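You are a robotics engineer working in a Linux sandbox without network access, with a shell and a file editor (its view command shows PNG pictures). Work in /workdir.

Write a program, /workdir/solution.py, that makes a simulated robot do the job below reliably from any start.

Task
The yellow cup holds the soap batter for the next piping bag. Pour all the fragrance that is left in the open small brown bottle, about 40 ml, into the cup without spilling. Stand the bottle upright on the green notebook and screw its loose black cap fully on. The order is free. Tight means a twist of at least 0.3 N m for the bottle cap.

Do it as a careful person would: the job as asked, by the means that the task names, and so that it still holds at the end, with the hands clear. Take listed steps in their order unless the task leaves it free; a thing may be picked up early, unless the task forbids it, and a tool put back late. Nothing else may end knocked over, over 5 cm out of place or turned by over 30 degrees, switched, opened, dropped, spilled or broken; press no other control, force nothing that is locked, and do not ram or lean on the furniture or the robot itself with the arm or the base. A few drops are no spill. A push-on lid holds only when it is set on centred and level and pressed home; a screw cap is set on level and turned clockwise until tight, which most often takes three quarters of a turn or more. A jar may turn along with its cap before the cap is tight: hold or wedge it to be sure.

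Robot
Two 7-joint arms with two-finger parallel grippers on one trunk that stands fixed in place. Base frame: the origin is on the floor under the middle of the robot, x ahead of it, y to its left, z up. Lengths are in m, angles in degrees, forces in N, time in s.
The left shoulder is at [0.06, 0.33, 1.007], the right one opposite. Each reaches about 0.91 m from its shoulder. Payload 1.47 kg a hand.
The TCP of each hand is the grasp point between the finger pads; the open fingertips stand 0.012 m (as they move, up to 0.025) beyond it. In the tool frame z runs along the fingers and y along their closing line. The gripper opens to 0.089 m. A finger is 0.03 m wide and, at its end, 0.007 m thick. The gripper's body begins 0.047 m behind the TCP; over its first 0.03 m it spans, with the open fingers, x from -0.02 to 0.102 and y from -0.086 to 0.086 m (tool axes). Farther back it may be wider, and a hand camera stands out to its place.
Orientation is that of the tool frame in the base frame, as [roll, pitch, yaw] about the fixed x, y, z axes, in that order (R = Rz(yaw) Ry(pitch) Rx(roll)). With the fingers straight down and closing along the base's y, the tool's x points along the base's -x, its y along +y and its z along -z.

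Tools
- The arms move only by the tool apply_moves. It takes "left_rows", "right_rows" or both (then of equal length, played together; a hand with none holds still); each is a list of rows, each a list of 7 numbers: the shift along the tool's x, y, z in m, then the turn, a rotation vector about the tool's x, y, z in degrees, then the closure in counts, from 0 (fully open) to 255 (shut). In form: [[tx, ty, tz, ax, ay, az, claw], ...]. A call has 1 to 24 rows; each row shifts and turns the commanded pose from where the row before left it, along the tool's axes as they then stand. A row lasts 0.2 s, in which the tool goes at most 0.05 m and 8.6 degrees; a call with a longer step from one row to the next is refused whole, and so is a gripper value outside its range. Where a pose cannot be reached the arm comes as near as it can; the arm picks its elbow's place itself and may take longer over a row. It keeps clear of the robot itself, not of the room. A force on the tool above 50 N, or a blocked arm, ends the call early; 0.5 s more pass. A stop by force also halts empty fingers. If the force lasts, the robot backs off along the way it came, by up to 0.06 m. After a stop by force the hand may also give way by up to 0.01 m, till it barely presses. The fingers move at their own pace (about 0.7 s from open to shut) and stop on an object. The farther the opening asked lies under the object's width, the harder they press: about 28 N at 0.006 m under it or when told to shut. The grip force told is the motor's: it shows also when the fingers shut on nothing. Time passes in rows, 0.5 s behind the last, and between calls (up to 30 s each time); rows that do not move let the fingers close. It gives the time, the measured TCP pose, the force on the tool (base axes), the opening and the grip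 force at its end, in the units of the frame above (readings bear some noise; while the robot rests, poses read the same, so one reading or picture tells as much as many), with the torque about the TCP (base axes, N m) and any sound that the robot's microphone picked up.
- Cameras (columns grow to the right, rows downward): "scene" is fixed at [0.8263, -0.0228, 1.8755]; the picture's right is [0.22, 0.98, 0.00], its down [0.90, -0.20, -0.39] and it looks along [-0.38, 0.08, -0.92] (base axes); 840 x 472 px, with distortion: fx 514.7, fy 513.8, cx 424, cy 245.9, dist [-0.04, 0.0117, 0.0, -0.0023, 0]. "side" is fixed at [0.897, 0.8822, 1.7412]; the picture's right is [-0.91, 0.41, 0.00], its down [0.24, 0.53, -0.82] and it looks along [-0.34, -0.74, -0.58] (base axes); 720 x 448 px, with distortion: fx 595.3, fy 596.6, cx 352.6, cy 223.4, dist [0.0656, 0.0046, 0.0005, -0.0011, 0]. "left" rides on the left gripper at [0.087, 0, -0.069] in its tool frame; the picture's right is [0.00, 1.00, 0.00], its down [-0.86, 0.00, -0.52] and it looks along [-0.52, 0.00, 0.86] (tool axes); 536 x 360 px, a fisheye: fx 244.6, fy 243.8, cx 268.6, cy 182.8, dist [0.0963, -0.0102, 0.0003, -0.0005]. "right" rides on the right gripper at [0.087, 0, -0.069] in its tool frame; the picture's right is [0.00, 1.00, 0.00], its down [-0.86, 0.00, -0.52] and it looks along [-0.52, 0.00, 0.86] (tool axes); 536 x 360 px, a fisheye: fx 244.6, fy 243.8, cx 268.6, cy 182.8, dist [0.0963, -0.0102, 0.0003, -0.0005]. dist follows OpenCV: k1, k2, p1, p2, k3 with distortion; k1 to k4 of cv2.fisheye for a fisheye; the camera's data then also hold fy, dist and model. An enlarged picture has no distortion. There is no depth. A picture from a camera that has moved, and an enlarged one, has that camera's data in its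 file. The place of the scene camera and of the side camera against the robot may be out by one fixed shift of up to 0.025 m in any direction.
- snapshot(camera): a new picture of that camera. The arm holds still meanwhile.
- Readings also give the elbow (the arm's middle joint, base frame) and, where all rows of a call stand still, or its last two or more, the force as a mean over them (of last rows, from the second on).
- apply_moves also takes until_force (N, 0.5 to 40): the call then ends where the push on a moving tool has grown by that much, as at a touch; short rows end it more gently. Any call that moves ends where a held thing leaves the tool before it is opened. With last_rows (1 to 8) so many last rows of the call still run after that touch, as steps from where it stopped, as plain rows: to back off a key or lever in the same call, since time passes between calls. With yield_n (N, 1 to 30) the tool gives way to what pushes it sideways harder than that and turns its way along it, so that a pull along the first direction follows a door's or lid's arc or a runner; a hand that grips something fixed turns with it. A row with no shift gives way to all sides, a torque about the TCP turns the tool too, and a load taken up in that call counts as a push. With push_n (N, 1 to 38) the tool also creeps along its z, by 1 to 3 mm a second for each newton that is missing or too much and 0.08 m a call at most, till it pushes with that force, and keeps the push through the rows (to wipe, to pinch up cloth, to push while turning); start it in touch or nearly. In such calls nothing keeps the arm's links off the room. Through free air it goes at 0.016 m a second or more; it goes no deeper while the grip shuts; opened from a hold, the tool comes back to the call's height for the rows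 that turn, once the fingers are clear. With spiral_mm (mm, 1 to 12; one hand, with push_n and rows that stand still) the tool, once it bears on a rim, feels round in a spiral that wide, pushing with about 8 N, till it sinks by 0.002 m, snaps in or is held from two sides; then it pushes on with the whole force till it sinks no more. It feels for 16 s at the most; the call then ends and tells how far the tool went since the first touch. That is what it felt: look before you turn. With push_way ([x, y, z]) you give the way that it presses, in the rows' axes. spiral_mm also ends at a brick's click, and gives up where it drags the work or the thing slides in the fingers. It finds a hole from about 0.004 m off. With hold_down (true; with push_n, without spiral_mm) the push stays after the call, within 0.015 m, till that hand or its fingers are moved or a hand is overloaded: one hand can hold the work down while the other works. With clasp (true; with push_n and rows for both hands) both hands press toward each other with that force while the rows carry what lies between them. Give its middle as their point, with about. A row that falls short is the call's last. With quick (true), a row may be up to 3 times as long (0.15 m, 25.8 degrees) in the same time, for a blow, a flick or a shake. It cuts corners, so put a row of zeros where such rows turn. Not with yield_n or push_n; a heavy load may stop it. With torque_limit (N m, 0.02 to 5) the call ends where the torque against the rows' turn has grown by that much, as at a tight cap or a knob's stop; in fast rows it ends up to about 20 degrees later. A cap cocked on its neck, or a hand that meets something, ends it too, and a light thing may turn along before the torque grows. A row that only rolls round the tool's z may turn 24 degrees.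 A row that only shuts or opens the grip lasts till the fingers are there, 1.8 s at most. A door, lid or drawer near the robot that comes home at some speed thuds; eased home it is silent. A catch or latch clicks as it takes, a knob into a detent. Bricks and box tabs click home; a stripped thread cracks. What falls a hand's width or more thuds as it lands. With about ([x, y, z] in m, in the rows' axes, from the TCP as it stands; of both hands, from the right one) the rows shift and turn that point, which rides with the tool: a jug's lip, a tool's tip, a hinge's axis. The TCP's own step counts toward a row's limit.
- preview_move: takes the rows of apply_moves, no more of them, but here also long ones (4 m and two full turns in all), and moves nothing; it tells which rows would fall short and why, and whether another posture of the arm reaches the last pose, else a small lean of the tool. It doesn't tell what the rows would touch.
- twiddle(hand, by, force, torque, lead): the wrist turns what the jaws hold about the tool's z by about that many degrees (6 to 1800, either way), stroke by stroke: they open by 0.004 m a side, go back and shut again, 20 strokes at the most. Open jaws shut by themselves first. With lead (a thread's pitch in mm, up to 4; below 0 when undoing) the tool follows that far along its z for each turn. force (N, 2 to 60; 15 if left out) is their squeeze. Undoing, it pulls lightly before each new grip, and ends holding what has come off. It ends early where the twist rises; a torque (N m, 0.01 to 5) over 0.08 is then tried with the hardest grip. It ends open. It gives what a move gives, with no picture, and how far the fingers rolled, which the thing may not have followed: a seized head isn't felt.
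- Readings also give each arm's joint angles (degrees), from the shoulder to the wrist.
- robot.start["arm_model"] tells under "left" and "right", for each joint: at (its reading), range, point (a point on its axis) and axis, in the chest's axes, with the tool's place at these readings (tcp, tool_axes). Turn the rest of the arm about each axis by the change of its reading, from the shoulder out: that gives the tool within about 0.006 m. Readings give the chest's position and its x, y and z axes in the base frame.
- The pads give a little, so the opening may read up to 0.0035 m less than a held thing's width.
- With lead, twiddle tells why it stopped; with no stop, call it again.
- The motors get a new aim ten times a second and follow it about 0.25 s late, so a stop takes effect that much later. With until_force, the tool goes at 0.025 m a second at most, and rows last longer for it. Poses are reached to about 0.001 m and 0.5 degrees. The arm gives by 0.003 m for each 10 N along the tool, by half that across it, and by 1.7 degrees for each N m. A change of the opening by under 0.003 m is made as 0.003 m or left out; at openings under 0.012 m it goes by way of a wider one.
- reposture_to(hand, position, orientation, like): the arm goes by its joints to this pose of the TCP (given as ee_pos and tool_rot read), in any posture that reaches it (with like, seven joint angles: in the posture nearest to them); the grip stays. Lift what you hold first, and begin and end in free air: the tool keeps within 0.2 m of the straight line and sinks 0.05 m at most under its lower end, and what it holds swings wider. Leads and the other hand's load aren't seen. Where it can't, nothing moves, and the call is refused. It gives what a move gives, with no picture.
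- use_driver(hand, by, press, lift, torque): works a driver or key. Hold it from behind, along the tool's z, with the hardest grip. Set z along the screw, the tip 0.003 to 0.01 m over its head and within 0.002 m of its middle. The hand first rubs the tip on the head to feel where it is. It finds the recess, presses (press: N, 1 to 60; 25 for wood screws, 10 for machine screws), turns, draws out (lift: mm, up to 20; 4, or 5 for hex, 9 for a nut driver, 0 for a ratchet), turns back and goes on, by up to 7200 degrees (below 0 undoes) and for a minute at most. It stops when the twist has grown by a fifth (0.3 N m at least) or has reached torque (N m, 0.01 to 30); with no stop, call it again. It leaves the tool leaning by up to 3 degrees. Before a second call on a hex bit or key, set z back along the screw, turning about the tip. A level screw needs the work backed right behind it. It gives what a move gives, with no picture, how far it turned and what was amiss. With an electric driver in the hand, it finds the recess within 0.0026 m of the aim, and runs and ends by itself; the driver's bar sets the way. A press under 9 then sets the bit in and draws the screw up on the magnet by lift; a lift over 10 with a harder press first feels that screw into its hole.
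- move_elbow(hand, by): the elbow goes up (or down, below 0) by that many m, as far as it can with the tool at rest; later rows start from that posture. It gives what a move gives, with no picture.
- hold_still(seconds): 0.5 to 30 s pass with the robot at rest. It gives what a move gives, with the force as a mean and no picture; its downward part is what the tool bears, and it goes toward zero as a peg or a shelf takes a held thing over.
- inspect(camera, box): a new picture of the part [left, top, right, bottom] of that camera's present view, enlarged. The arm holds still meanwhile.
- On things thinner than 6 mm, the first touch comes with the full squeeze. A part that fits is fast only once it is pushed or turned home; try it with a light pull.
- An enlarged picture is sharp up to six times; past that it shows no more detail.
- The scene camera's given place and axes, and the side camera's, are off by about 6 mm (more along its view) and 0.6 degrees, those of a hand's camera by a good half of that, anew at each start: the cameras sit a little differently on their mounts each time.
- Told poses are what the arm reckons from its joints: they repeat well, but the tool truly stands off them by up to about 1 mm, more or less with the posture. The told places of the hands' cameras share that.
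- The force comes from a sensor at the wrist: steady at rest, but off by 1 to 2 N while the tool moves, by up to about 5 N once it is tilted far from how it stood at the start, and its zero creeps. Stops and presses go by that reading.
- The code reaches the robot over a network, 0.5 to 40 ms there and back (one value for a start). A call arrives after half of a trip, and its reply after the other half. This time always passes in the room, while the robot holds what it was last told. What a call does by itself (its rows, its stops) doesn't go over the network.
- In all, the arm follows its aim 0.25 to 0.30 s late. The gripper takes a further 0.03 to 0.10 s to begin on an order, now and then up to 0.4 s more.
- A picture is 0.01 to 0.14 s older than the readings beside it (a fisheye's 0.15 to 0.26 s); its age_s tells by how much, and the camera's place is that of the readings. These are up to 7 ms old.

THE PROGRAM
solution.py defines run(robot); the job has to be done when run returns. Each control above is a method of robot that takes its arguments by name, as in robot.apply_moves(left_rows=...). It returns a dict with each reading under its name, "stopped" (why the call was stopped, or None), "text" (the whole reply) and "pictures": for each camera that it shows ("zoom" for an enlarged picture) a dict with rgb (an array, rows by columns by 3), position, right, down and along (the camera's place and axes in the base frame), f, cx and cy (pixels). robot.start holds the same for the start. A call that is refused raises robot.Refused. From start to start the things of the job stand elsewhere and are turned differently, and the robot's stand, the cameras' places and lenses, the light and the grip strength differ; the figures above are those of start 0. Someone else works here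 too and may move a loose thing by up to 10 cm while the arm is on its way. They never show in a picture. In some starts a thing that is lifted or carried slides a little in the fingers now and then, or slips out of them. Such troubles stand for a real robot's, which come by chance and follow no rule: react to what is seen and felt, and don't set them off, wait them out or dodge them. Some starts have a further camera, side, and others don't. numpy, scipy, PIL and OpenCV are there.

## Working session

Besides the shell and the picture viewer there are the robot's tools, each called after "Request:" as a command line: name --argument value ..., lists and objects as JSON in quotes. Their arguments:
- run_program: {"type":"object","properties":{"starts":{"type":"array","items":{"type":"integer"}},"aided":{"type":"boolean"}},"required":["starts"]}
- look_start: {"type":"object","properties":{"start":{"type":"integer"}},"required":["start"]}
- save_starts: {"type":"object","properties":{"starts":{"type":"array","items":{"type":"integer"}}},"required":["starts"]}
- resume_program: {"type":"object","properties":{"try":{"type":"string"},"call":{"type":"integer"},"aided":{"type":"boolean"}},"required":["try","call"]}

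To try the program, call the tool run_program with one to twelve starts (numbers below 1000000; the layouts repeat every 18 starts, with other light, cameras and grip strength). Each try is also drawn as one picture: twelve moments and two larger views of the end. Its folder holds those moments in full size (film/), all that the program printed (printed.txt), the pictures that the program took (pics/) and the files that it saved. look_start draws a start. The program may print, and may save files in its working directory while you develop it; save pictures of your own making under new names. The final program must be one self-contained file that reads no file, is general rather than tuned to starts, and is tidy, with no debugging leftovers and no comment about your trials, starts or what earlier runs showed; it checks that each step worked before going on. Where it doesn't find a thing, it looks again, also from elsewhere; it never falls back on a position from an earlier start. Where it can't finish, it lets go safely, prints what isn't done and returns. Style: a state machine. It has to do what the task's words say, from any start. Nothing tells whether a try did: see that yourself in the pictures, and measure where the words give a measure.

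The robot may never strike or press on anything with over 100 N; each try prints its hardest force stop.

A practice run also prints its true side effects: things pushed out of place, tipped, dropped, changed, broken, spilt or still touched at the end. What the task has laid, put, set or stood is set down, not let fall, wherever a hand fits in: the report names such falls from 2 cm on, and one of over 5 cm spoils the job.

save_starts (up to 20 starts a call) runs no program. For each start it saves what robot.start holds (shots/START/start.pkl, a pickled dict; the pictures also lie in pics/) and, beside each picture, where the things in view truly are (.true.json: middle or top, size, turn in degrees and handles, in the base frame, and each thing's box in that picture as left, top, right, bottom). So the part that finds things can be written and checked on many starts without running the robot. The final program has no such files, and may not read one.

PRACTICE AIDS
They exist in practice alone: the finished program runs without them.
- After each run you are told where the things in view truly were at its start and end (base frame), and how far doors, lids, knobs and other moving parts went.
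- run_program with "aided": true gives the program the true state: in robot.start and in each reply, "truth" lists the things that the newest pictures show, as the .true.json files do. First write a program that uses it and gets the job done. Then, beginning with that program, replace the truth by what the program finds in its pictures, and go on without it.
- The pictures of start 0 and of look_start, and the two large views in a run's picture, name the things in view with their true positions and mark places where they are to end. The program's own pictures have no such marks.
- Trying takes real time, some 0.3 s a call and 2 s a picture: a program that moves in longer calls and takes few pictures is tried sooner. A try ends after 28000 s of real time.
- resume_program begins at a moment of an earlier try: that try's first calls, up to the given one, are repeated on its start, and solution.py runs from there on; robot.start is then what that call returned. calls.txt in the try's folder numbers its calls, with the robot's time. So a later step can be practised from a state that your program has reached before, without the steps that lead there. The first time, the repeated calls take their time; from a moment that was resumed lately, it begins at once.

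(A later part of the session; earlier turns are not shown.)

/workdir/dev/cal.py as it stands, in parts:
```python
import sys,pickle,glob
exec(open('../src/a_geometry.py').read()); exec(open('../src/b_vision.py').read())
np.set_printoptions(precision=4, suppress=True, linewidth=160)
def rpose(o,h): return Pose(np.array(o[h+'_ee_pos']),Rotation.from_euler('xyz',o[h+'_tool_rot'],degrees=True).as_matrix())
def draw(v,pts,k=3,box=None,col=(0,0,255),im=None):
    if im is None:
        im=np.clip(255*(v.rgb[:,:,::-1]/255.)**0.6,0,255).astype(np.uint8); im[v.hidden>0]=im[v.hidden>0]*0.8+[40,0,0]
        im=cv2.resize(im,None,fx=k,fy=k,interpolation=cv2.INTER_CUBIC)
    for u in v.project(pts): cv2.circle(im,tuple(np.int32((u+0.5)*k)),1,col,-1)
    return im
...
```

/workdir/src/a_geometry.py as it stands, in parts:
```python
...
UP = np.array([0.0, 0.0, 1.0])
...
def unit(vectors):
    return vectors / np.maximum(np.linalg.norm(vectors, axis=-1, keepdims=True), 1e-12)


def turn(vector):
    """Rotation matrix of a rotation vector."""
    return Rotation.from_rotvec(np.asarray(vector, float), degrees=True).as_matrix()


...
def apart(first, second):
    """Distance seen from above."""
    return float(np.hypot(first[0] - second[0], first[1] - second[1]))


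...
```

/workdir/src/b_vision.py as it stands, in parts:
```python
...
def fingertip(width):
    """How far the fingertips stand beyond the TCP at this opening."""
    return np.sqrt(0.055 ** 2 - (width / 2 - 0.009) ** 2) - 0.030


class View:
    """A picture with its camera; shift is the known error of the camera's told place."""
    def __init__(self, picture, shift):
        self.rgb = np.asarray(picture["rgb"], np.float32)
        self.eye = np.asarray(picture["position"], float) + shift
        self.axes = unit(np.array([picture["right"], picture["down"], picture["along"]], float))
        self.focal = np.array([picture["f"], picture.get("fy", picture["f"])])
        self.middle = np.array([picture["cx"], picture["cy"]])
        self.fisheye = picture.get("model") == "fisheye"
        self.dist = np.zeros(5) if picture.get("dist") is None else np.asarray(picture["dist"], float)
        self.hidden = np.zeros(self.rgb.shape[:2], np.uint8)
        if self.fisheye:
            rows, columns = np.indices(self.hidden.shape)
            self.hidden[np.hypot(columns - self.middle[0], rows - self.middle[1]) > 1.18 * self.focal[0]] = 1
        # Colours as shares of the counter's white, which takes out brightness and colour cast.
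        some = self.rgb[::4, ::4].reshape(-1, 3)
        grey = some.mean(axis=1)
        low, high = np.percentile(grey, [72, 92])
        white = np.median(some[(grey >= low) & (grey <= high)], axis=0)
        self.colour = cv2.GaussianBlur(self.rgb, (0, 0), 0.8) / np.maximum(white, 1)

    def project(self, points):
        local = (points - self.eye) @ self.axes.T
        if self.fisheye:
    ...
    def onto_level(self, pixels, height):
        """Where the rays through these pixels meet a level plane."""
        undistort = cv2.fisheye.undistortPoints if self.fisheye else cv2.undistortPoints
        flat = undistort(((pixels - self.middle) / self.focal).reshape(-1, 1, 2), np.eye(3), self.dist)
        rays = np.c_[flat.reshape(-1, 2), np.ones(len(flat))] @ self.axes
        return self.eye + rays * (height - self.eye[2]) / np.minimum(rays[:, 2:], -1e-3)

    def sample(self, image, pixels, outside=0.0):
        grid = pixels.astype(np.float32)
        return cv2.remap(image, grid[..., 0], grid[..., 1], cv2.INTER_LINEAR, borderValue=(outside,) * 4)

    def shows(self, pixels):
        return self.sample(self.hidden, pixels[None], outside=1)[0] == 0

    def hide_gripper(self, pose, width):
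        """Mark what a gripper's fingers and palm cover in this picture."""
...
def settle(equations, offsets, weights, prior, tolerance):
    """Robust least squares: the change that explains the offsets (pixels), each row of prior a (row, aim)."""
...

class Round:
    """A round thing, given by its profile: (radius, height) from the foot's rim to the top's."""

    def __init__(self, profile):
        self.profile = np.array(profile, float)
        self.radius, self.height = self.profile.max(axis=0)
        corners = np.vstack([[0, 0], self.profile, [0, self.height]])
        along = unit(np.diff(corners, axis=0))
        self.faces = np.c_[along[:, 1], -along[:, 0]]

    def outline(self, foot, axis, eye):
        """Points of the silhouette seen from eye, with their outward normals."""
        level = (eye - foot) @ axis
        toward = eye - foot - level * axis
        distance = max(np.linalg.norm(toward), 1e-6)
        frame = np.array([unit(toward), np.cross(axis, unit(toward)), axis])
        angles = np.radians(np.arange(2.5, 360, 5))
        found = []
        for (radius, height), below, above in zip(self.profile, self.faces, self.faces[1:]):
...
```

View /workdir/m0.png

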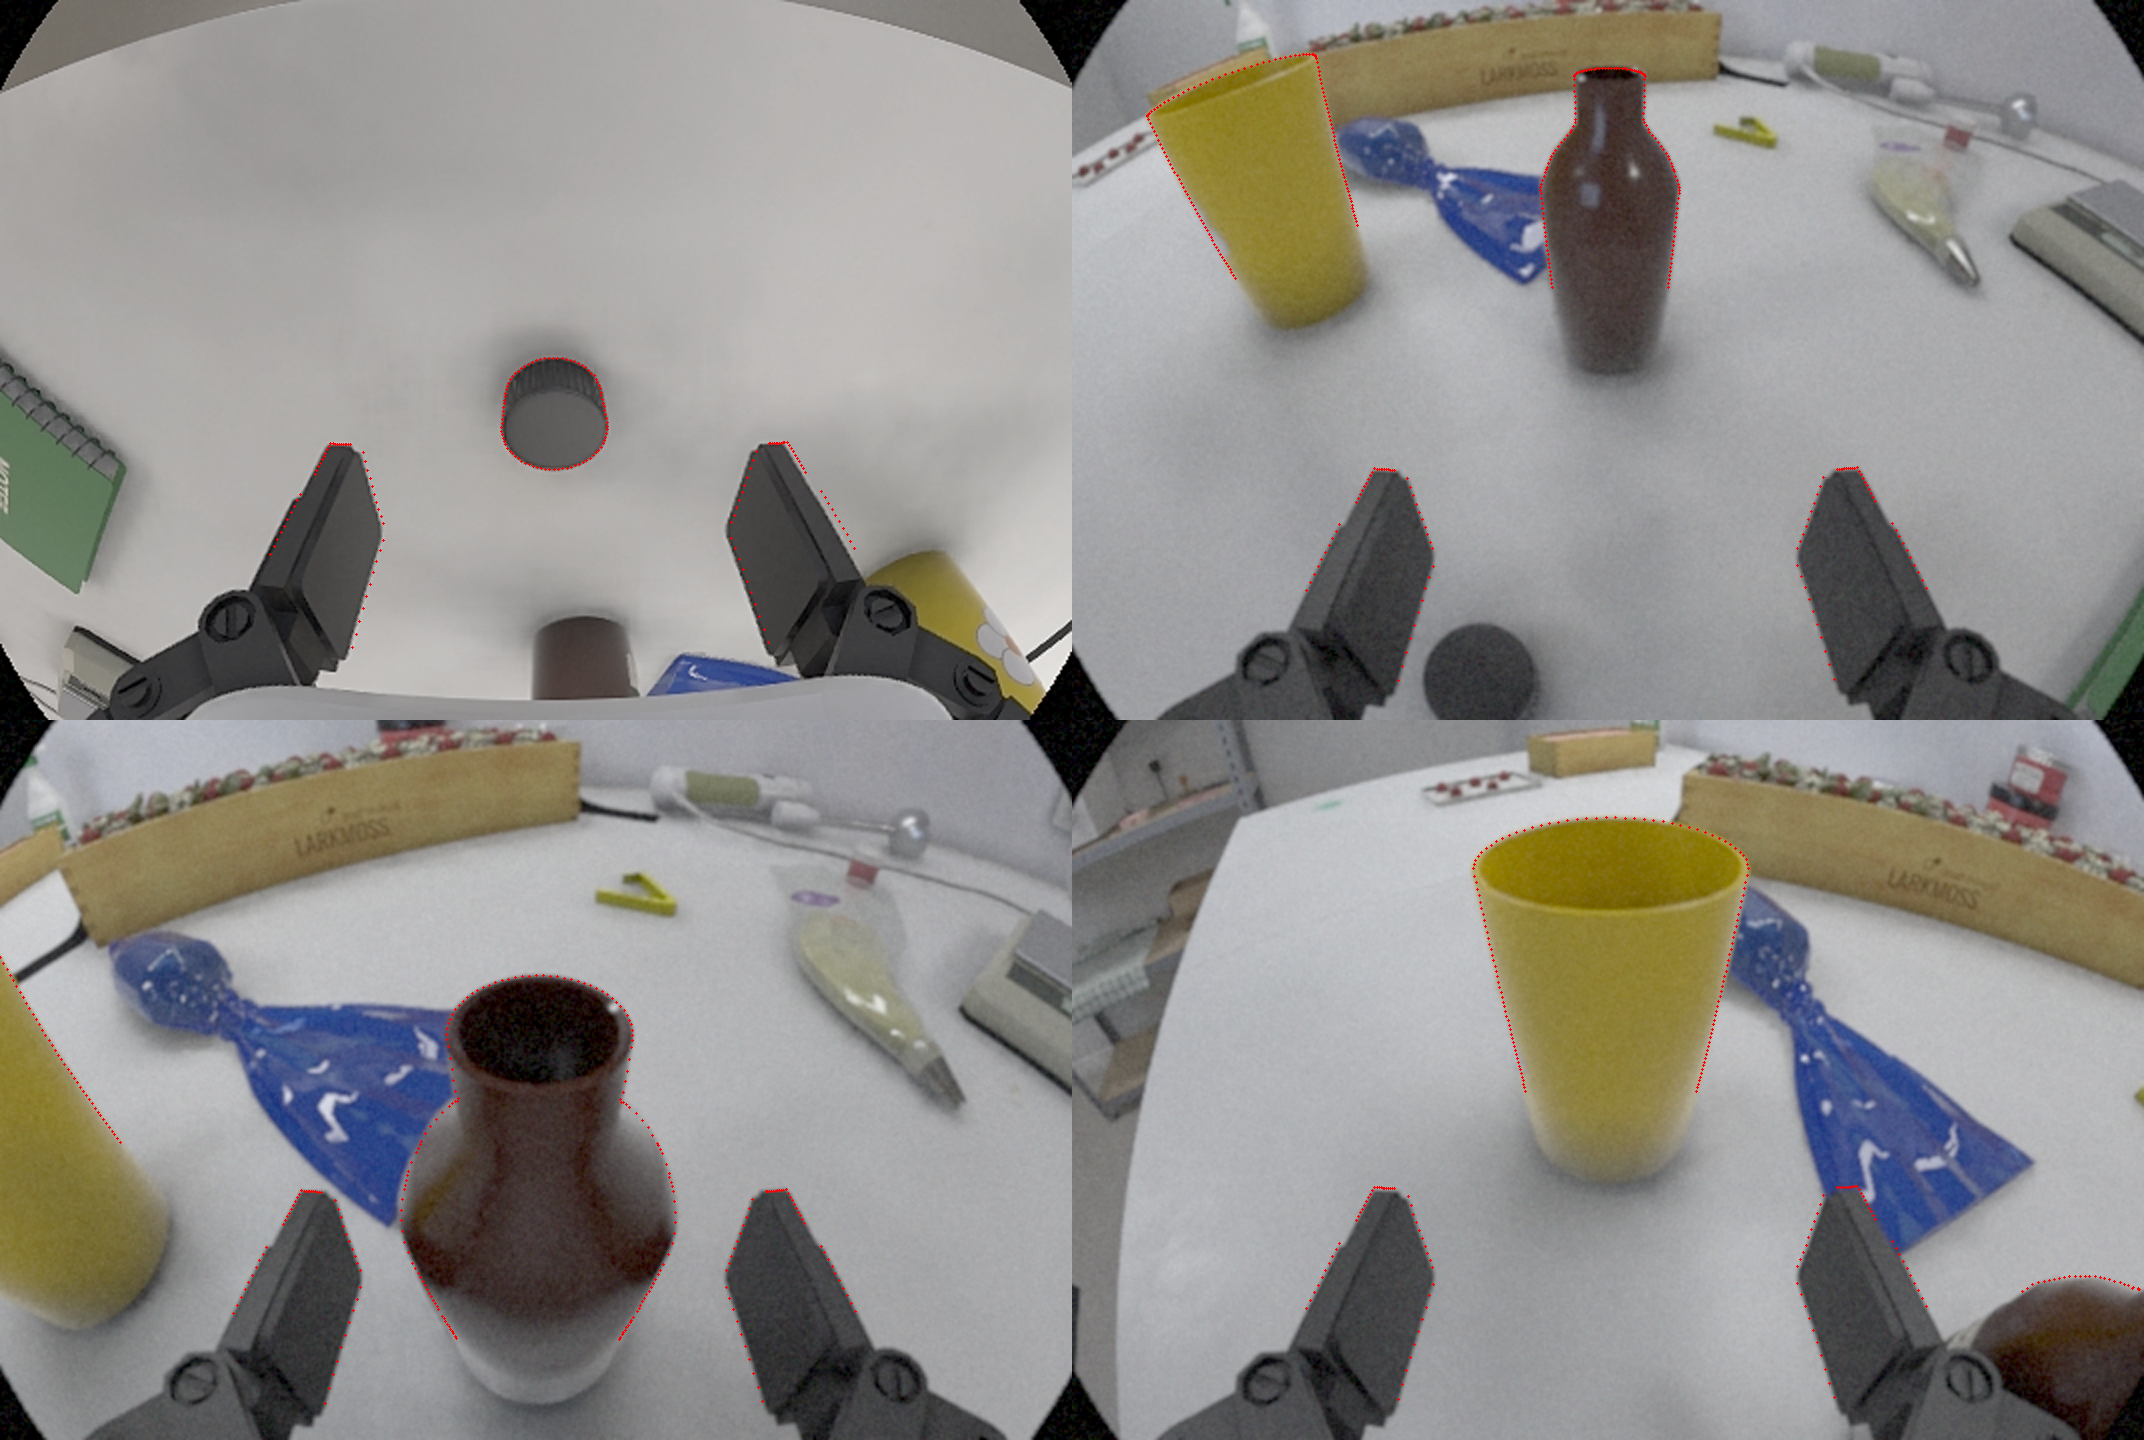

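```bash
cd /workdir/src; python - <<'E'
s=open('b_vision.py').read()
i=s.index('class Round:')
s=s[:i]
s+='''# Silhouette edges of one finger: start, end and outward side, in tool axes from the pad's tip.
FINGER_EDGES = np.array([[[0.012, 0, -0.0012], [-0.012, 0, -0.0012], [0, -1, 1]],
                         [[-0.0155, 0, -0.004], [-0.0155, 0, -0.034], [-1, -1, 0]],
                         [[0.015, 0.002, -0.0023], [0.015, 0.006, -0.0023], [1, 0, 1]],
                         [[0.015, 0.0067, -0.002], [0.015, 0.0067, -0.012], [1, 1, 0]],
                         [[0.015, 0.0076, -0.018], [0.015, 0.0076, -0.033], [1, 1, 0]]])


def mount_error(picture, pose, width):
    """Shift of a hand camera (tool axes) that puts the open fingers where it shows them, and the match."""
    edges = np.vstack([(FINGER_EDGES + np.outer([1, 1, 0], [0, width / 2, fingertip(width)])) * [1, side, 1]
                       for side in (1, -1)]) @ pose.axes.T
    start, end, outward = np.repeat(edges, 10, axis=0).transpose(1, 0, 2)
    points = pose.place + start + (end - start) * np.tile(np.linspace(0, 1, 10), len(edges))[:, None]
    view, results = View(picture, 0.0), []
    told = view.eye
    for shift in np.vstack([np.zeros(3), 0.005 * np.eye(3), -0.005 * np.eye(3)]):
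        for reach in (12, 8, 5, 3, 2):
            view.eye = told + pose.axes @ shift
            normals = unit(np.cross(end - start, points - view.eye))
            normals *= np.sign((normals * outward).sum(axis=1, keepdims=True))
            offsets, weights, scale = view.edges(view.brightness, points, normals, reach)
            shift = shift + settle(-normals @ pose.axes * scale[:, None], offsets, weights,
                                   (100 * np.eye(3), -100 * shift), reach / 3)
        results.append((shift, np.mean(weights / (1 + offsets ** 2))))
    return max(results, key=lambda result: result[1])


Find = namedtuple("Find", "foot axis match seen")
LEVEL = 0.03 * np.eye(6)[:2]    # the freedom of a standing thing: rows of shift and turn, by their likely size


class Round:
    """A round thing, given by its profile: (radius, height) from the foot's rim to the top's.

    Below the height clear_from it mirrors the counter, so its outline counts only above that.
    """

    def __init__(self, name, tint, profile, clear_from):
        self.name, self.tint, self.clear_from = name, tint, clear_from
        self.profile = np.array(profile, float)
        self.radius, self.height = self.profile.max(axis=0)
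        along = unit(np.diff(np.vstack([[0, 0], self.profile, [0, self.height]]), axis=0))
        self.faces = np.c_[along[:, 1], -along[:, 0]]

'''+open('b_vision.py').read()[open('b_vision.py').read().index('    def outline('):].rstrip()+'''

    def fit(self, views, foot, axis, freedom, slack):
        """Move the outline onto the edges in the views, from a place that is right to within slack."""
        total = np.zeros(len(freedom))
        for share in (1, 0.7, 0.4, 0.2, 0, 0):
            pivot, parts, count = foot + axis * self.height / 2, [], 0
            for view in views:
                points, normals = self.outline(foot, axis, view.eye)
                clear = (points - foot) @ axis >= self.clear_from
                keep, count = clear & view.shows(view.project(points)), count + clear.sum()
                if keep.any():
                    reach = np.clip(share * slack * view.focal[0] / np.linalg.norm(pivot - view.eye), 2, 25)
                    image = view.unyellow if self.tint == "yellow" else view.brightness
                    offsets, weights, scale = view.edges(image, points[keep], normals[keep], reach)
                    motion = np.c_[normals, np.cross(points - pivot, normals)][keep] @ freedom.T
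                    parts.append(np.c_[offsets, weights, motion * scale[:, None]])
            if not parts:
                return Find(foot, axis, 0.0, 0.0)
            table = np.vstack(parts)
            offsets, weights = table[:, 0], table[:, 1]
            change = settle(table[:, 2:], offsets, weights, (np.eye(len(total)), -total), max(0.8, reach / 3))
            total, motion = total + change, change @ freedom
            axis = turn(np.degrees(motion[3:])) @ axis
            foot = pivot + motion[:3] - axis * self.height / 2
        return Find(foot, axis, float(np.mean(weights * (np.abs(offsets) < 1.3))), len(offsets) / count)

    def has_tint(self, view, find):
        """Whether the picture has this thing's colour just inside the outline of a find."""
        points, normals = self.outline(find.foot, find.axis, view.eye)
        pixels = view.project(points - 0.005 * normals)[(points - find.foot) @ find.axis >= self.clear_from]
        pixels = pixels[view.shows(pixels)]
        if len(pixels) == 0:
            return False
        colour = np.median(view.sample(view.colour, pixels[None])[0], axis=0)
        if self.tint == "yellow":
            return bool(is_yellow(colour))
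        return bool(is_dark(colour)) and (self.tint == "brown") == (colour[0] > 1.1 * colour[1:].mean())

    def near(self, view, foot, slack=0.012):
        """The thing standing within slack of foot, or None."""
        find = self.fit([view], foot, UP, LEVEL, slack)
        good = find.match > 0.55 and find.seen > 0.45 and apart(find.foot, foot) < 3 * slack
        return find if good and self.has_tint(view, find) else None

    def search(self, view, floor, possible):
        """The best find of the thing standing at the height floor, at a possible place, or None."""
        mask = (is_yellow if self.tint == "yellow" else is_dark)(view.colour) & (view.hidden == 0)
        mask = cv2.morphologyEx(mask.astype(np.uint8), cv2.MORPH_CLOSE, np.ones((3, 3), np.uint8))
        finds = []
        for contour in cv2.findContours(mask, cv2.RETR_EXTERNAL, cv2.CHAIN_APPROX_NONE)[0]:
            moments = cv2.moments(contour)
            if moments["m00"] < 20:
                continue
            blob = cv2.drawContours(np.zeros_like(mask), [contour], 0, 1, cv2.FILLED)
            depth = cv2.distanceTransform(blob, cv2.DIST_L2, 5)
            pixels = np.array([[moments["m10"] / moments["m00"], moments["m01"] / moments["m00"]],
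                               cv2.minMaxLoc(depth)[3]])
            for middle in view.onto_level(pixels, floor + self.height / 2):
                size = depth.max() * np.linalg.norm(middle - view.eye) / view.focal[0]
                if possible(middle) and 0.45 < size / self.radius < 1.8:
                    finds.append(self.near(view, np.r_[middle[:2], floor], 0.015))
        finds = [find for find in finds if find and possible(find.foot)]
        return max(finds, key=lambda find: find.match * find.seen, default=None)


def is_dark(colour):
    red, green, blue = np.moveaxis(colour, -1, 0)
    return (colour.max(axis=-1) < 0.55) & (blue - red < 0.08) & (green - red < 0.05) & (green - blue < 0.1)


def is_yellow(colour):
    red, green, blue = np.moveaxis(colour, -1, 0)
    return (blue < 0.55 * green) & (green > 0.2) & (green > 0.68 * red) & (green < 1.05 * red)


def is_green(colour):
    red, green, blue = np.moveaxis(colour, -1, 0)
    return (green > 1.2 * red + 0.02) & (green > 1.15 * blue + 0.02)


BODY = [(0.0238, 0), (0.0238, 0.074), (0.0199, 0.083), (0.0107, 0.0948)]
BOTTLE = Round("bottle", "brown", BODY + [(0.0107, 0.111)], 0.05)
CAPPED = Round("bottle", "brown", BODY + [(0.0107, 0.0988), (0.0144, 0.099), (0.0144, 0.114)], 0.05)
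CAP = Round("cap", "black", [(0.0144, 0), (0.0144, 0.015)], -0.001)
CUP = Round("cup", "yellow", [(0.033, 0), (0.0386, 0.117)], 0.03)
NOTEBOOK_SIZE, NOTEBOOK_HEIGHT = (0.155, 0.21), 0.013
Notebook = namedtuple("Notebook", "middle corners")


def find_notebook(view, floor):
    """The green rectangle of the notebook's size, or None."""
    mask = (is_green(view.colour) & (view.hidden == 0)).astype(np.uint8)
    mask = cv2.morphologyEx(mask, cv2.MORPH_OPEN, np.ones((3, 3), np.uint8))
    for contour in cv2.findContours(mask, cv2.RETR_EXTERNAL, cv2.CHAIN_APPROX_NONE)[0]:
        if len(contour) > 40:
            rim = view.onto_level(contour[:, 0].astype(float), floor + NOTEBOOK_HEIGHT)[:, :2].astype(np.float32)
            box = cv2.minAreaRect(rim)
            if np.allclose(sorted(box[1]), NOTEBOOK_SIZE, rtol=0.15):
                return Notebook(np.array([*box[0], floor + NOTEBOOK_HEIGHT]), cv2.boxPoints(box))
    return None


'''
s=s.replace("""        self.colour = cv2.GaussianBlur(self.rgb, (0, 0), 0.8) / np.maximum(white, 1)
""","""        self.colour = cv2.GaussianBlur(self.rgb, (0, 0), 0.8) / np.maximum(white, 1)
        self.brightness = self.colour.max(axis=2)
        self.unyellow = 0.7 + self.colour @ np.float32([-0.5, -0.5, 1])
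""")
open('b_vision.py','w').write(s)
E
cat > ../dev/v1.py <<'E'
from cal import *
import json,os,time
names={'fragrance bottle':BOTTLE,'bottle cap':CAP,'plastic cup':CUP}
poss=lambda p: 0.3<p[0]<0.95 and abs(p[1])<0.6
cams=sys.argv[1].split(',')
for s in sorted(int(x) for x in os.listdir('../shots')):
    d=pickle.load(open(f'../shots/{s}/start.pkl','rb')); th={}
    for f in glob.glob(f'../shots/{s}/pics/*.true.json'):
        for t in json.load(open(f))['things']: th[t['name']]=np.array(t['centre'])
    for cam in cams:
        if cam not in d['pictures']: continue
        t0=time.time(); out='%d %-5s'%(s,cam)
        if cam in('left','right'):
            pose=rpose(d,cam); sh,m=mount_error(d['pictures'][cam],pose,d[cam+'_gripper_width']); out+=' mount %s %.2f'%(np.round(sh*1000,1),m)
            v=View(d['pictures'][cam],pose.axes@sh); v.hide_gripper(pose,d[cam+'_gripper_width'])
        else: v=View(d['pictures'][cam],0)
        for n,T in names.items():
            f=T.search(v,0.9,poss)
            out+=' | '+('%-18s'%'none' if f is None else '%3.0f %3.0f m%.2f s%.1f'%(*((f.foot-th.get(n,f.foot))[:2]*1000),f.match,f.seen))
        nb=find_notebook(v,0.9); out+=' | '+('none' if nb is None else '%3.0f %3.0f'%tuple((nb.middle-th['notebook'])[:2]*1000))
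        print(out,'%.1fs'%(time.time()-t0))
E
cd ../dev; sed -i 's/^BP=.*//;s/^CP=.*//;s/^UPf=.*//' cal.py; python v1.py scene; python v1.py left,right
```

```text
0 scene | -10   5 m1.00 s1.0 | -12   6 m1.00 s1.0 | none               |  -8   4 0.3s
1 scene |  -3  -4 m1.00 s1.0 |  -3  -6 m1.00 s1.0 |  -3  -3 m1.00 s1.0 |   3  -7 0.3s
2 scene |   0  -3 m1.00 s1.0 |  -2  -2 m1.00 s1.0 |   2   3 m0.83 s1.0 |   2  -6 0.3s
3 scene | -12   0 m1.00 s1.0 | -16  -1 m1.00 s1.0 | -15   3 m0.98 s1.0 | -13  -6 0.3s
4 scene |  -3   3 m1.00 s1.0 |  -6   1 m1.00 s1.0 | none               |  -0  -1 0.5s
5 scene |   0  -0 m1.00 s1.0 |  -2  -1 m1.00 s1.0 |  -1   1 m0.75 s1.0 |  -2  -1 0.3s
6 scene |   1  -4 m1.00 s1.0 |   0  -4 m1.00 s1.0 |   1  -4 m0.99 s1.0 |   3  -3 0.3s
7 scene |  -5   1 m1.00 s1.0 |  -5   2 m1.00 s1.0 |  -3  -0 m1.00 s1.0 |  -5   2 0.4s
8 scene |  11  -1 m1.00 s1.0 |  10  -1 m1.00 s1.0 |  10  -0 m1.00 s1.0 |  12  -3 0.3s
9 scene |   5   3 m1.00 s1.0 |   3   3 m1.00 s1.0 | none               |   3  -2 0.3s
10 scene |  -3   0 m1.00 s1.0 |  -3   0 m1.00 s1.0 | none               |   0   1 0.3s
11 scene |   9  -3 m1.00 s1.0 |   0   0 m1.00 s1.0 | none               |   7  -1 0.3s
12 scene |   0   3 m1.00 s1.0 |  -0   4 m1.00 s1.0 | none               |  -2   6 0.4s
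13 scene |  -7  -1 m1.00 s1.0 |  -7  -3 m1.00 s1.0 | none               |  -5   1 0.3s
14 scene |   9  -8 m1.00 s1.0 |   8  -8 m1.00 s1.0 |  10  -6 m0.76 s1.0 |   7 -10 0.3s
15 scene |  14   6 m1.00 s1.0 |  11   5 m1.00 s1.0 | none               |  13  -2 0.4s
16 scene |  10   6 m1.00 s1.0 |  10   4 m1.00 s1.0 |   8   6 m0.89 s1.0 |  10   4 0.3s
17 scene |  -7 -19 m1.00 s1.0 |  -9 -20 m1.00 s1.0 | none               |  -7 -18 0.3s
0 left  mount [-3.2 -1.9  0.7] 0.84 |  -9   2 m0.98 s1.0 |  -4   1 m1.00 s1.0 |  -5  -0 m1.00 s1.0 | none 0.2s
0 right mount [-3.3 -1.4  0. ] 0.92 |  -2  -3 m0.98 s1.0 |   1  -2 m1.00 s1.0 | none               |   0  -2 0.3s
1 left  mount [ 0.7  2.3 -6.2] 0.90 |   1  -1 m1.00 s1.0 |   1  -2 m1.00 s1.0 |   2  -2 m0.84 s1.0 |   3   1 0.3s
1 right mount [-0.8 -0.9  4.4] 0.92 |  -2  -2 m1.00 s1.0 |  -0  -2 m1.00 s1.0 | none               |  -0  -1 0.2s
2 left  mount [ 0.1  0.2 -3.6] 0.87 |   4  -1 m0.99 s1.0 |   4  -2 m1.00 s1.0 |   3  -0 m1.00 s1.0 |   7   1 0.3s
2 right mount [-4.5  0.1  4.8] 0.83 | none               |  -2  -3 m1.00 s1.0 |  -2  -5 m0.97 s1.0 |  -3  -1 0.3s
3 left  mount [0.6 0.3 0.6] 0.93 |  -5  -2 m1.00 s1.0 |  -2  -2 m1.00 s1.0 |  -2  -3 m1.00 s1.0 |  -2  -2 0.2s
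3 right mount [-2.7 -3.1 -4.6] 0.92 |   2   0 m1.00 s1.0 |   2   1 m1.00 s1.0 | none               |   1  -0 0.2s
4 left  mount [-5.  -2.3  2. ] 0.89 |   0  -1 m0.98 s1.0 |   1  -1 m1.00 s1.0 |   1  -2 m1.00 s1.0 |   1   3 0.3s
4 right mount [ 1.2 -2.1 -3.9] 0.79 | none               |   2   1 m1.00 s1.0 |   4   2 m1.00 s0.6 |   1   4 0.2s
5 left  mount [-1.5  0.9 -1.9] 0.92 |  -4   0 m0.97 s1.0 |  -1  -0 m1.00 s1.0 |  -0  -1 m0.80 s1.0 |  -5   5 0.3s
5 right mount [ 1.  -1.1 -2.4] 0.90 |   0   2 m0.93 s1.0 |   1   2 m1.00 s1.0 | none               |  -4   4 0.2s
6 left  mount [-1.6  0.1 -1.2] 0.89 |  -3  -1 m0.96 s1.0 |  -0  -2 m1.00 s1.0 |  -3  -2 m1.00 s0.5 |  -1   4 0.2s
6 right mount [-3.9  0.2  3. ] 0.88 | none               |   0  -3 m1.00 s1.0 |  -0  -7 m0.83 s1.0 |   0  -3 0.3s
7 left  mount [ 1.6 -1.7  0.4] 0.85 |  -1   2 m1.00 s1.0 |   1   0 m1.00 s1.0 |   2   2 m0.92 s0.8 |   3   4 0.3s
7 right mount [-3.4 -3.1  9.1] 0.84 | none               |  -1   2 m1.00 s1.0 |   1   5 m1.00 s1.0 |  -1   3 0.3s
8 left  mount [3.  2.  0.8] 0.89 |  -3  -4 m0.98 s1.0 |  -2  -4 m1.00 s1.0 |  -1  -5 m0.84 s1.0 |  -6  -4 0.2s
8 right mount [-3.7 -1.8 -1.4] 0.90 | none               |   0   0 m1.00 s1.0 |  -2   0 m0.83 s1.0 |  -2  -1 0.2s
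9 left  mount [-2.9  2.   2.1] 0.87 |  -5  -1 m0.97 s1.0 |  -2  -3 m1.00 s1.0 |  -4  -3 m0.99 s0.8 |  -6  -2 0.3s
9 right mount [-2.4 -0.1  3.4] 0.86 | none               |  -0   1 m1.00 s1.0 |   2   5 m1.00 s1.0 |  -5   1 0.3s
10 left  mount [-3.2 -0.6 -1.9] 0.73 | none               |   5  -3 m1.00 s1.0 |   5  -0 m0.83 s1.0 |   8  -1 0.3s
10 right mount [-3.4  0.2  1.9] 0.88 | none               |   0  -1 m1.00 s1.0 |   1  -1 m1.00 s1.0 |   1  -0 0.3s
11 left  mount [0.3 0.6 3.7] 0.84 |  -1   2 m0.99 s1.0 |   0   0 m1.00 s1.0 |   2   2 m1.00 s1.0 |  -7  12 0.2s
11 right mount [-2.3 -1.3  0.4] 0.85 | none               |   0   0 m1.00 s1.0 |   2   6 m1.00 s0.5 |  -1   5 0.3s
12 left  mount [-8.  -4.3  1.8] 0.82 |  -4   2 m1.00 s0.5 |  -3   3 m1.00 s1.0 |  -1   1 m1.00 s1.0 |  -9  12 0.3s
12 right mount [-0.6 -1.4  1.4] 0.86 |   2   1 m1.00 s1.0 |   2   1 m1.00 s1.0 |   4   4 m1.00 s0.5 |  -2   3 0.3s
13 left  mount [-2.7  0.4  4.7] 0.93 |  -3  -1 m0.98 s1.0 |  -1  -1 m1.00 s1.0 |  -3  -1 m0.84 s1.0 |  -6   5 0.3s
13 right mount [-0.1  0.8  5.4] 0.91 | none               |   1   1 m1.00 s1.0 |   2   2 m1.00 s0.5 |  -5   3 0.3s
14 left  mount [-7.5 -1.1  0.7] 0.90 |  -6   4 m1.00 s1.0 |  -3   3 m1.00 s1.0 |  -5   1 m0.86 s1.0 |  -7  13 0.2s
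14 right mount [-3.7  2.9 -1.7] 0.89 |   4   1 m1.00 s0.9 |   3   0 m1.00 s1.0 | none               |  -0   3 0.2s
15 left  mount [-3.3 -0.5  8.3] 0.93 |  -5   3 m0.97 s1.0 |  -1   2 m1.00 s1.0 |  -5   2 m0.82 s1.0 |  -2   6 0.2s
15 right mount [-2.6 -3.1 -0.7] 0.84 |   1   2 m1.00 s0.5 |   1   1 m1.00 s1.0 | none               |   1   0 0.3s
16 left  mount [ 3.6 -4.7 -4.1] 0.86 |   6   2 m0.98 s1.0 |   5   2 m1.00 s1.0 |   6   2 m0.91 s1.0 |   1   8 0.3s
16 right mount [ 1.6 -2.5 -6.3] 0.79 | none               |   1   1 m1.00 s1.0 |   3   5 m1.00 s1.0 |  -3   2 0.3s
17 left  mount [-0.9  1.1  3.7] 0.90 |  -0  -2 m1.00 s1.0 |   0  -2 m1.00 s1.0 |   2  -2 m1.00 s1.0 |  -5   3 0.3s
17 right mount [-0.5 -3.1 -1.8] 0.88 |  -5  -2 m1.00 s1.0 |  -3  -1 m1.00 s1.0 |  -4  -4 m1.00 s0.6 |  -8   2 0.3s
```

Request:
save_starts --starts '[900,901,902,903,904,905,906,907,908,909,910,911,912,913,914,915,916,917,918,919]'

```text
shots/900: start.pkl, pics/000_scene.true.json, pics/000_right.true.json, pics/000_left.true.json, pics/000_side.true.json
shots/901: start.pkl, pics/000_scene.true.json, pics/000_right.true.json, pics/000_left.true.json, pics/000_side.true.json
shots/902: start.pkl, pics/000_scene.true.json, pics/000_right.true.json, pics/000_left.true.json, pics/000_side.true.json
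shots/903: start.pkl, pics/000_scene.true.json, pics/000_right.true.json, pics/000_left.true.json, pics/000_side.true.json
shots/904: start.pkl, pics/000_scene.true.json, pics/000_right.true.json, pics/000_left.true.json, pics/000_side.true.json
shots/905: start.pkl, pics/000_scene.true.json, pics/000_right.true.json, pics/000_left.true.json, pics/000_side.true.json
shots/906: start.pkl, pics/000_scene.true.json, pics/000_right.true.json, pics/000_left.true.json, pics/000_side.true.json
shots/907: start.pkl, pics/000_scene.true.json, pics/000_right.true.json, pics/000_left.true.json, pics/000_side.true.json
shots/908: start.pkl, pics/000_scene.true.json, pics/000_right.true.json, pics/000_left.true.json, pics/000_side.true.json
shots/909: start.pkl, pics/000_scene.true.json, pics/000_right.true.json, pics/000_left.true.json, pics/000_side.true.json
shots/910: start.pkl, pics/000_scene.true.json, pics/000_right.true.json, pics/000_left.true.json, pics/000_side.true.json
shots/911: start.pkl, pics/000_scene.true.json, pics/000_right.true.json, pics/000_left.true.json, pics/000_side.true.json
shots/912: start.pkl, pics/000_scene.true.json, pics/000_right.true.json, pics/000_left.true.json, pics/000_side.true.json
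shots/913: start.pkl, pics/000_scene.true.json, pics/000_right.true.json, pics/000_left.true.json, pics/000_side.true.json
shots/914: start.pkl, pics/000_scene.true.json, pics/000_right.true.json, pics/000_left.true.json, pics/000_side.true.json
shots/915: start.pkl, pics/000_scene.true.json, pics/000_right.true.json, pics/000_left.true.json, pics/000_side.true.json
shots/916: start.pkl, pics/000_scene.true.json, pics/000_right.true.json, pics/000_left.true.json, pics/000_side.true.json
shots/917: start.pkl, pics/000_scene.true.json, pics/000_right.true.json, pics/000_left.true.json, pics/000_side.true.json
shots/918: start.pkl, pics/000_scene.true.json, pics/000_right.true.json, pics/000_left.true.json, pics/000_side.true.json
shots/919: start.pkl, pics/000_scene.true.json, pics/000_right.true.json, pics/000_left.true.json, pics/000_side.true.json
```

```bash
cd /workdir/dev; cat > v2.py <<'E'
from cal import *
import json,os,time
ims=[]
for s in (0,4,9,10,11,12,13,15,17,5):
    d=pickle.load(open(f'../shots/{s}/start.pkl','rb')); th={}
    for f in glob.glob(f'../shots/{s}/pics/*.true.json'):
        for t in json.load(open(f))['things']: th[t['name']]=np.array(t['centre'])
    v=View(d['pictures']['scene'],0); f=CUP.fit([v],np.r_[th['plastic cup'][:2],0.9],UP,LEVEL,0.02)
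    P,N=CUP.outline(f.foot,UP,v.eye); print(s,f,CUP.has_tint(v,f),np.median(v.sample(v.colour,v.project(P-0.005*N)[None])[0],axis=0))
    v.rgb[is_yellow(v.colour)]*=[0.7,1,1]
    im=draw(v,P,5); u=np.int32(v.project(f.foot+0.06*UP)*5); im=cv2.copyMakeBorder(im,200,200,200,200,0); ims.append(im[u[1]:u[1]+400,u[0]:u[0]+400])
cv2.imwrite('../m0.png',np.vstack([np.hstack(ims[:5]),np.hstack(ims[5:])]))
E
python v2.py
```

```text
0 Find(foot=array([0.6514, 0.1926, 0.9   ]), axis=array([0., 0., 1.]), match=0.9969154078226823, seen=np.float64(1.0)) True [0.7117 0.5691 0.3064]
4 Find(foot=array([0.5691, 0.1438, 0.9   ]), axis=array([0., 0., 1.]), match=0.9410470185884788, seen=np.float64(1.0)) True [0.5898 0.4419 0.2547]
9 Find(foot=array([0.6279, 0.2719, 0.9   ]), axis=array([0., 0., 1.]), match=0.9615384615384616, seen=np.float64(1.0)) True [0.6551 0.5031 0.2784]
10 Find(foot=array([0.5313, 0.3092, 0.9   ]), axis=array([0., 0., 1.]), match=0.8432835820895522, seen=np.float64(1.0)) False [0.635  0.456  0.2585]
11 Find(foot=array([0.6958, 0.1881, 0.9   ]), axis=array([0., 0., 1.]), match=0.7941176470588235, seen=np.float64(1.0)) True [0.6675 0.4872 0.2737]
12 Find(foot=array([0.6264, 0.2654, 0.9   ]), axis=array([0., 0., 1.]), match=0.9999705429260547, seen=np.float64(1.0)) True [0.6515 0.5067 0.2809]
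13 Find(foot=array([0.6722, 0.2033, 0.9   ]), axis=array([0., 0., 1.]), match=0.8768115942028986, seen=np.float64(1.0)) True [0.6267 0.4464 0.2485]
15 Find(foot=array([0.6871, 0.2385, 0.9   ]), axis=array([0., 0., 1.]), match=0.7567047720605676, seen=np.float64(1.0)) False [0.779  0.6848 0.4132]
17 Find(foot=array([0.5792, 0.1274, 0.9   ]), axis=array([0., 0., 1.]), match=0.8523059658267919, seen=np.float64(1.0)) True [0.577  0.4238 0.2463]
5 Find(foot=array([0.6654, 0.1977, 0.9   ]), axis=array([0., 0., 1.]), match=0.7388059701492538, seen=np.float64(1.0)) True [0.6471 0.4741 0.2566]
```

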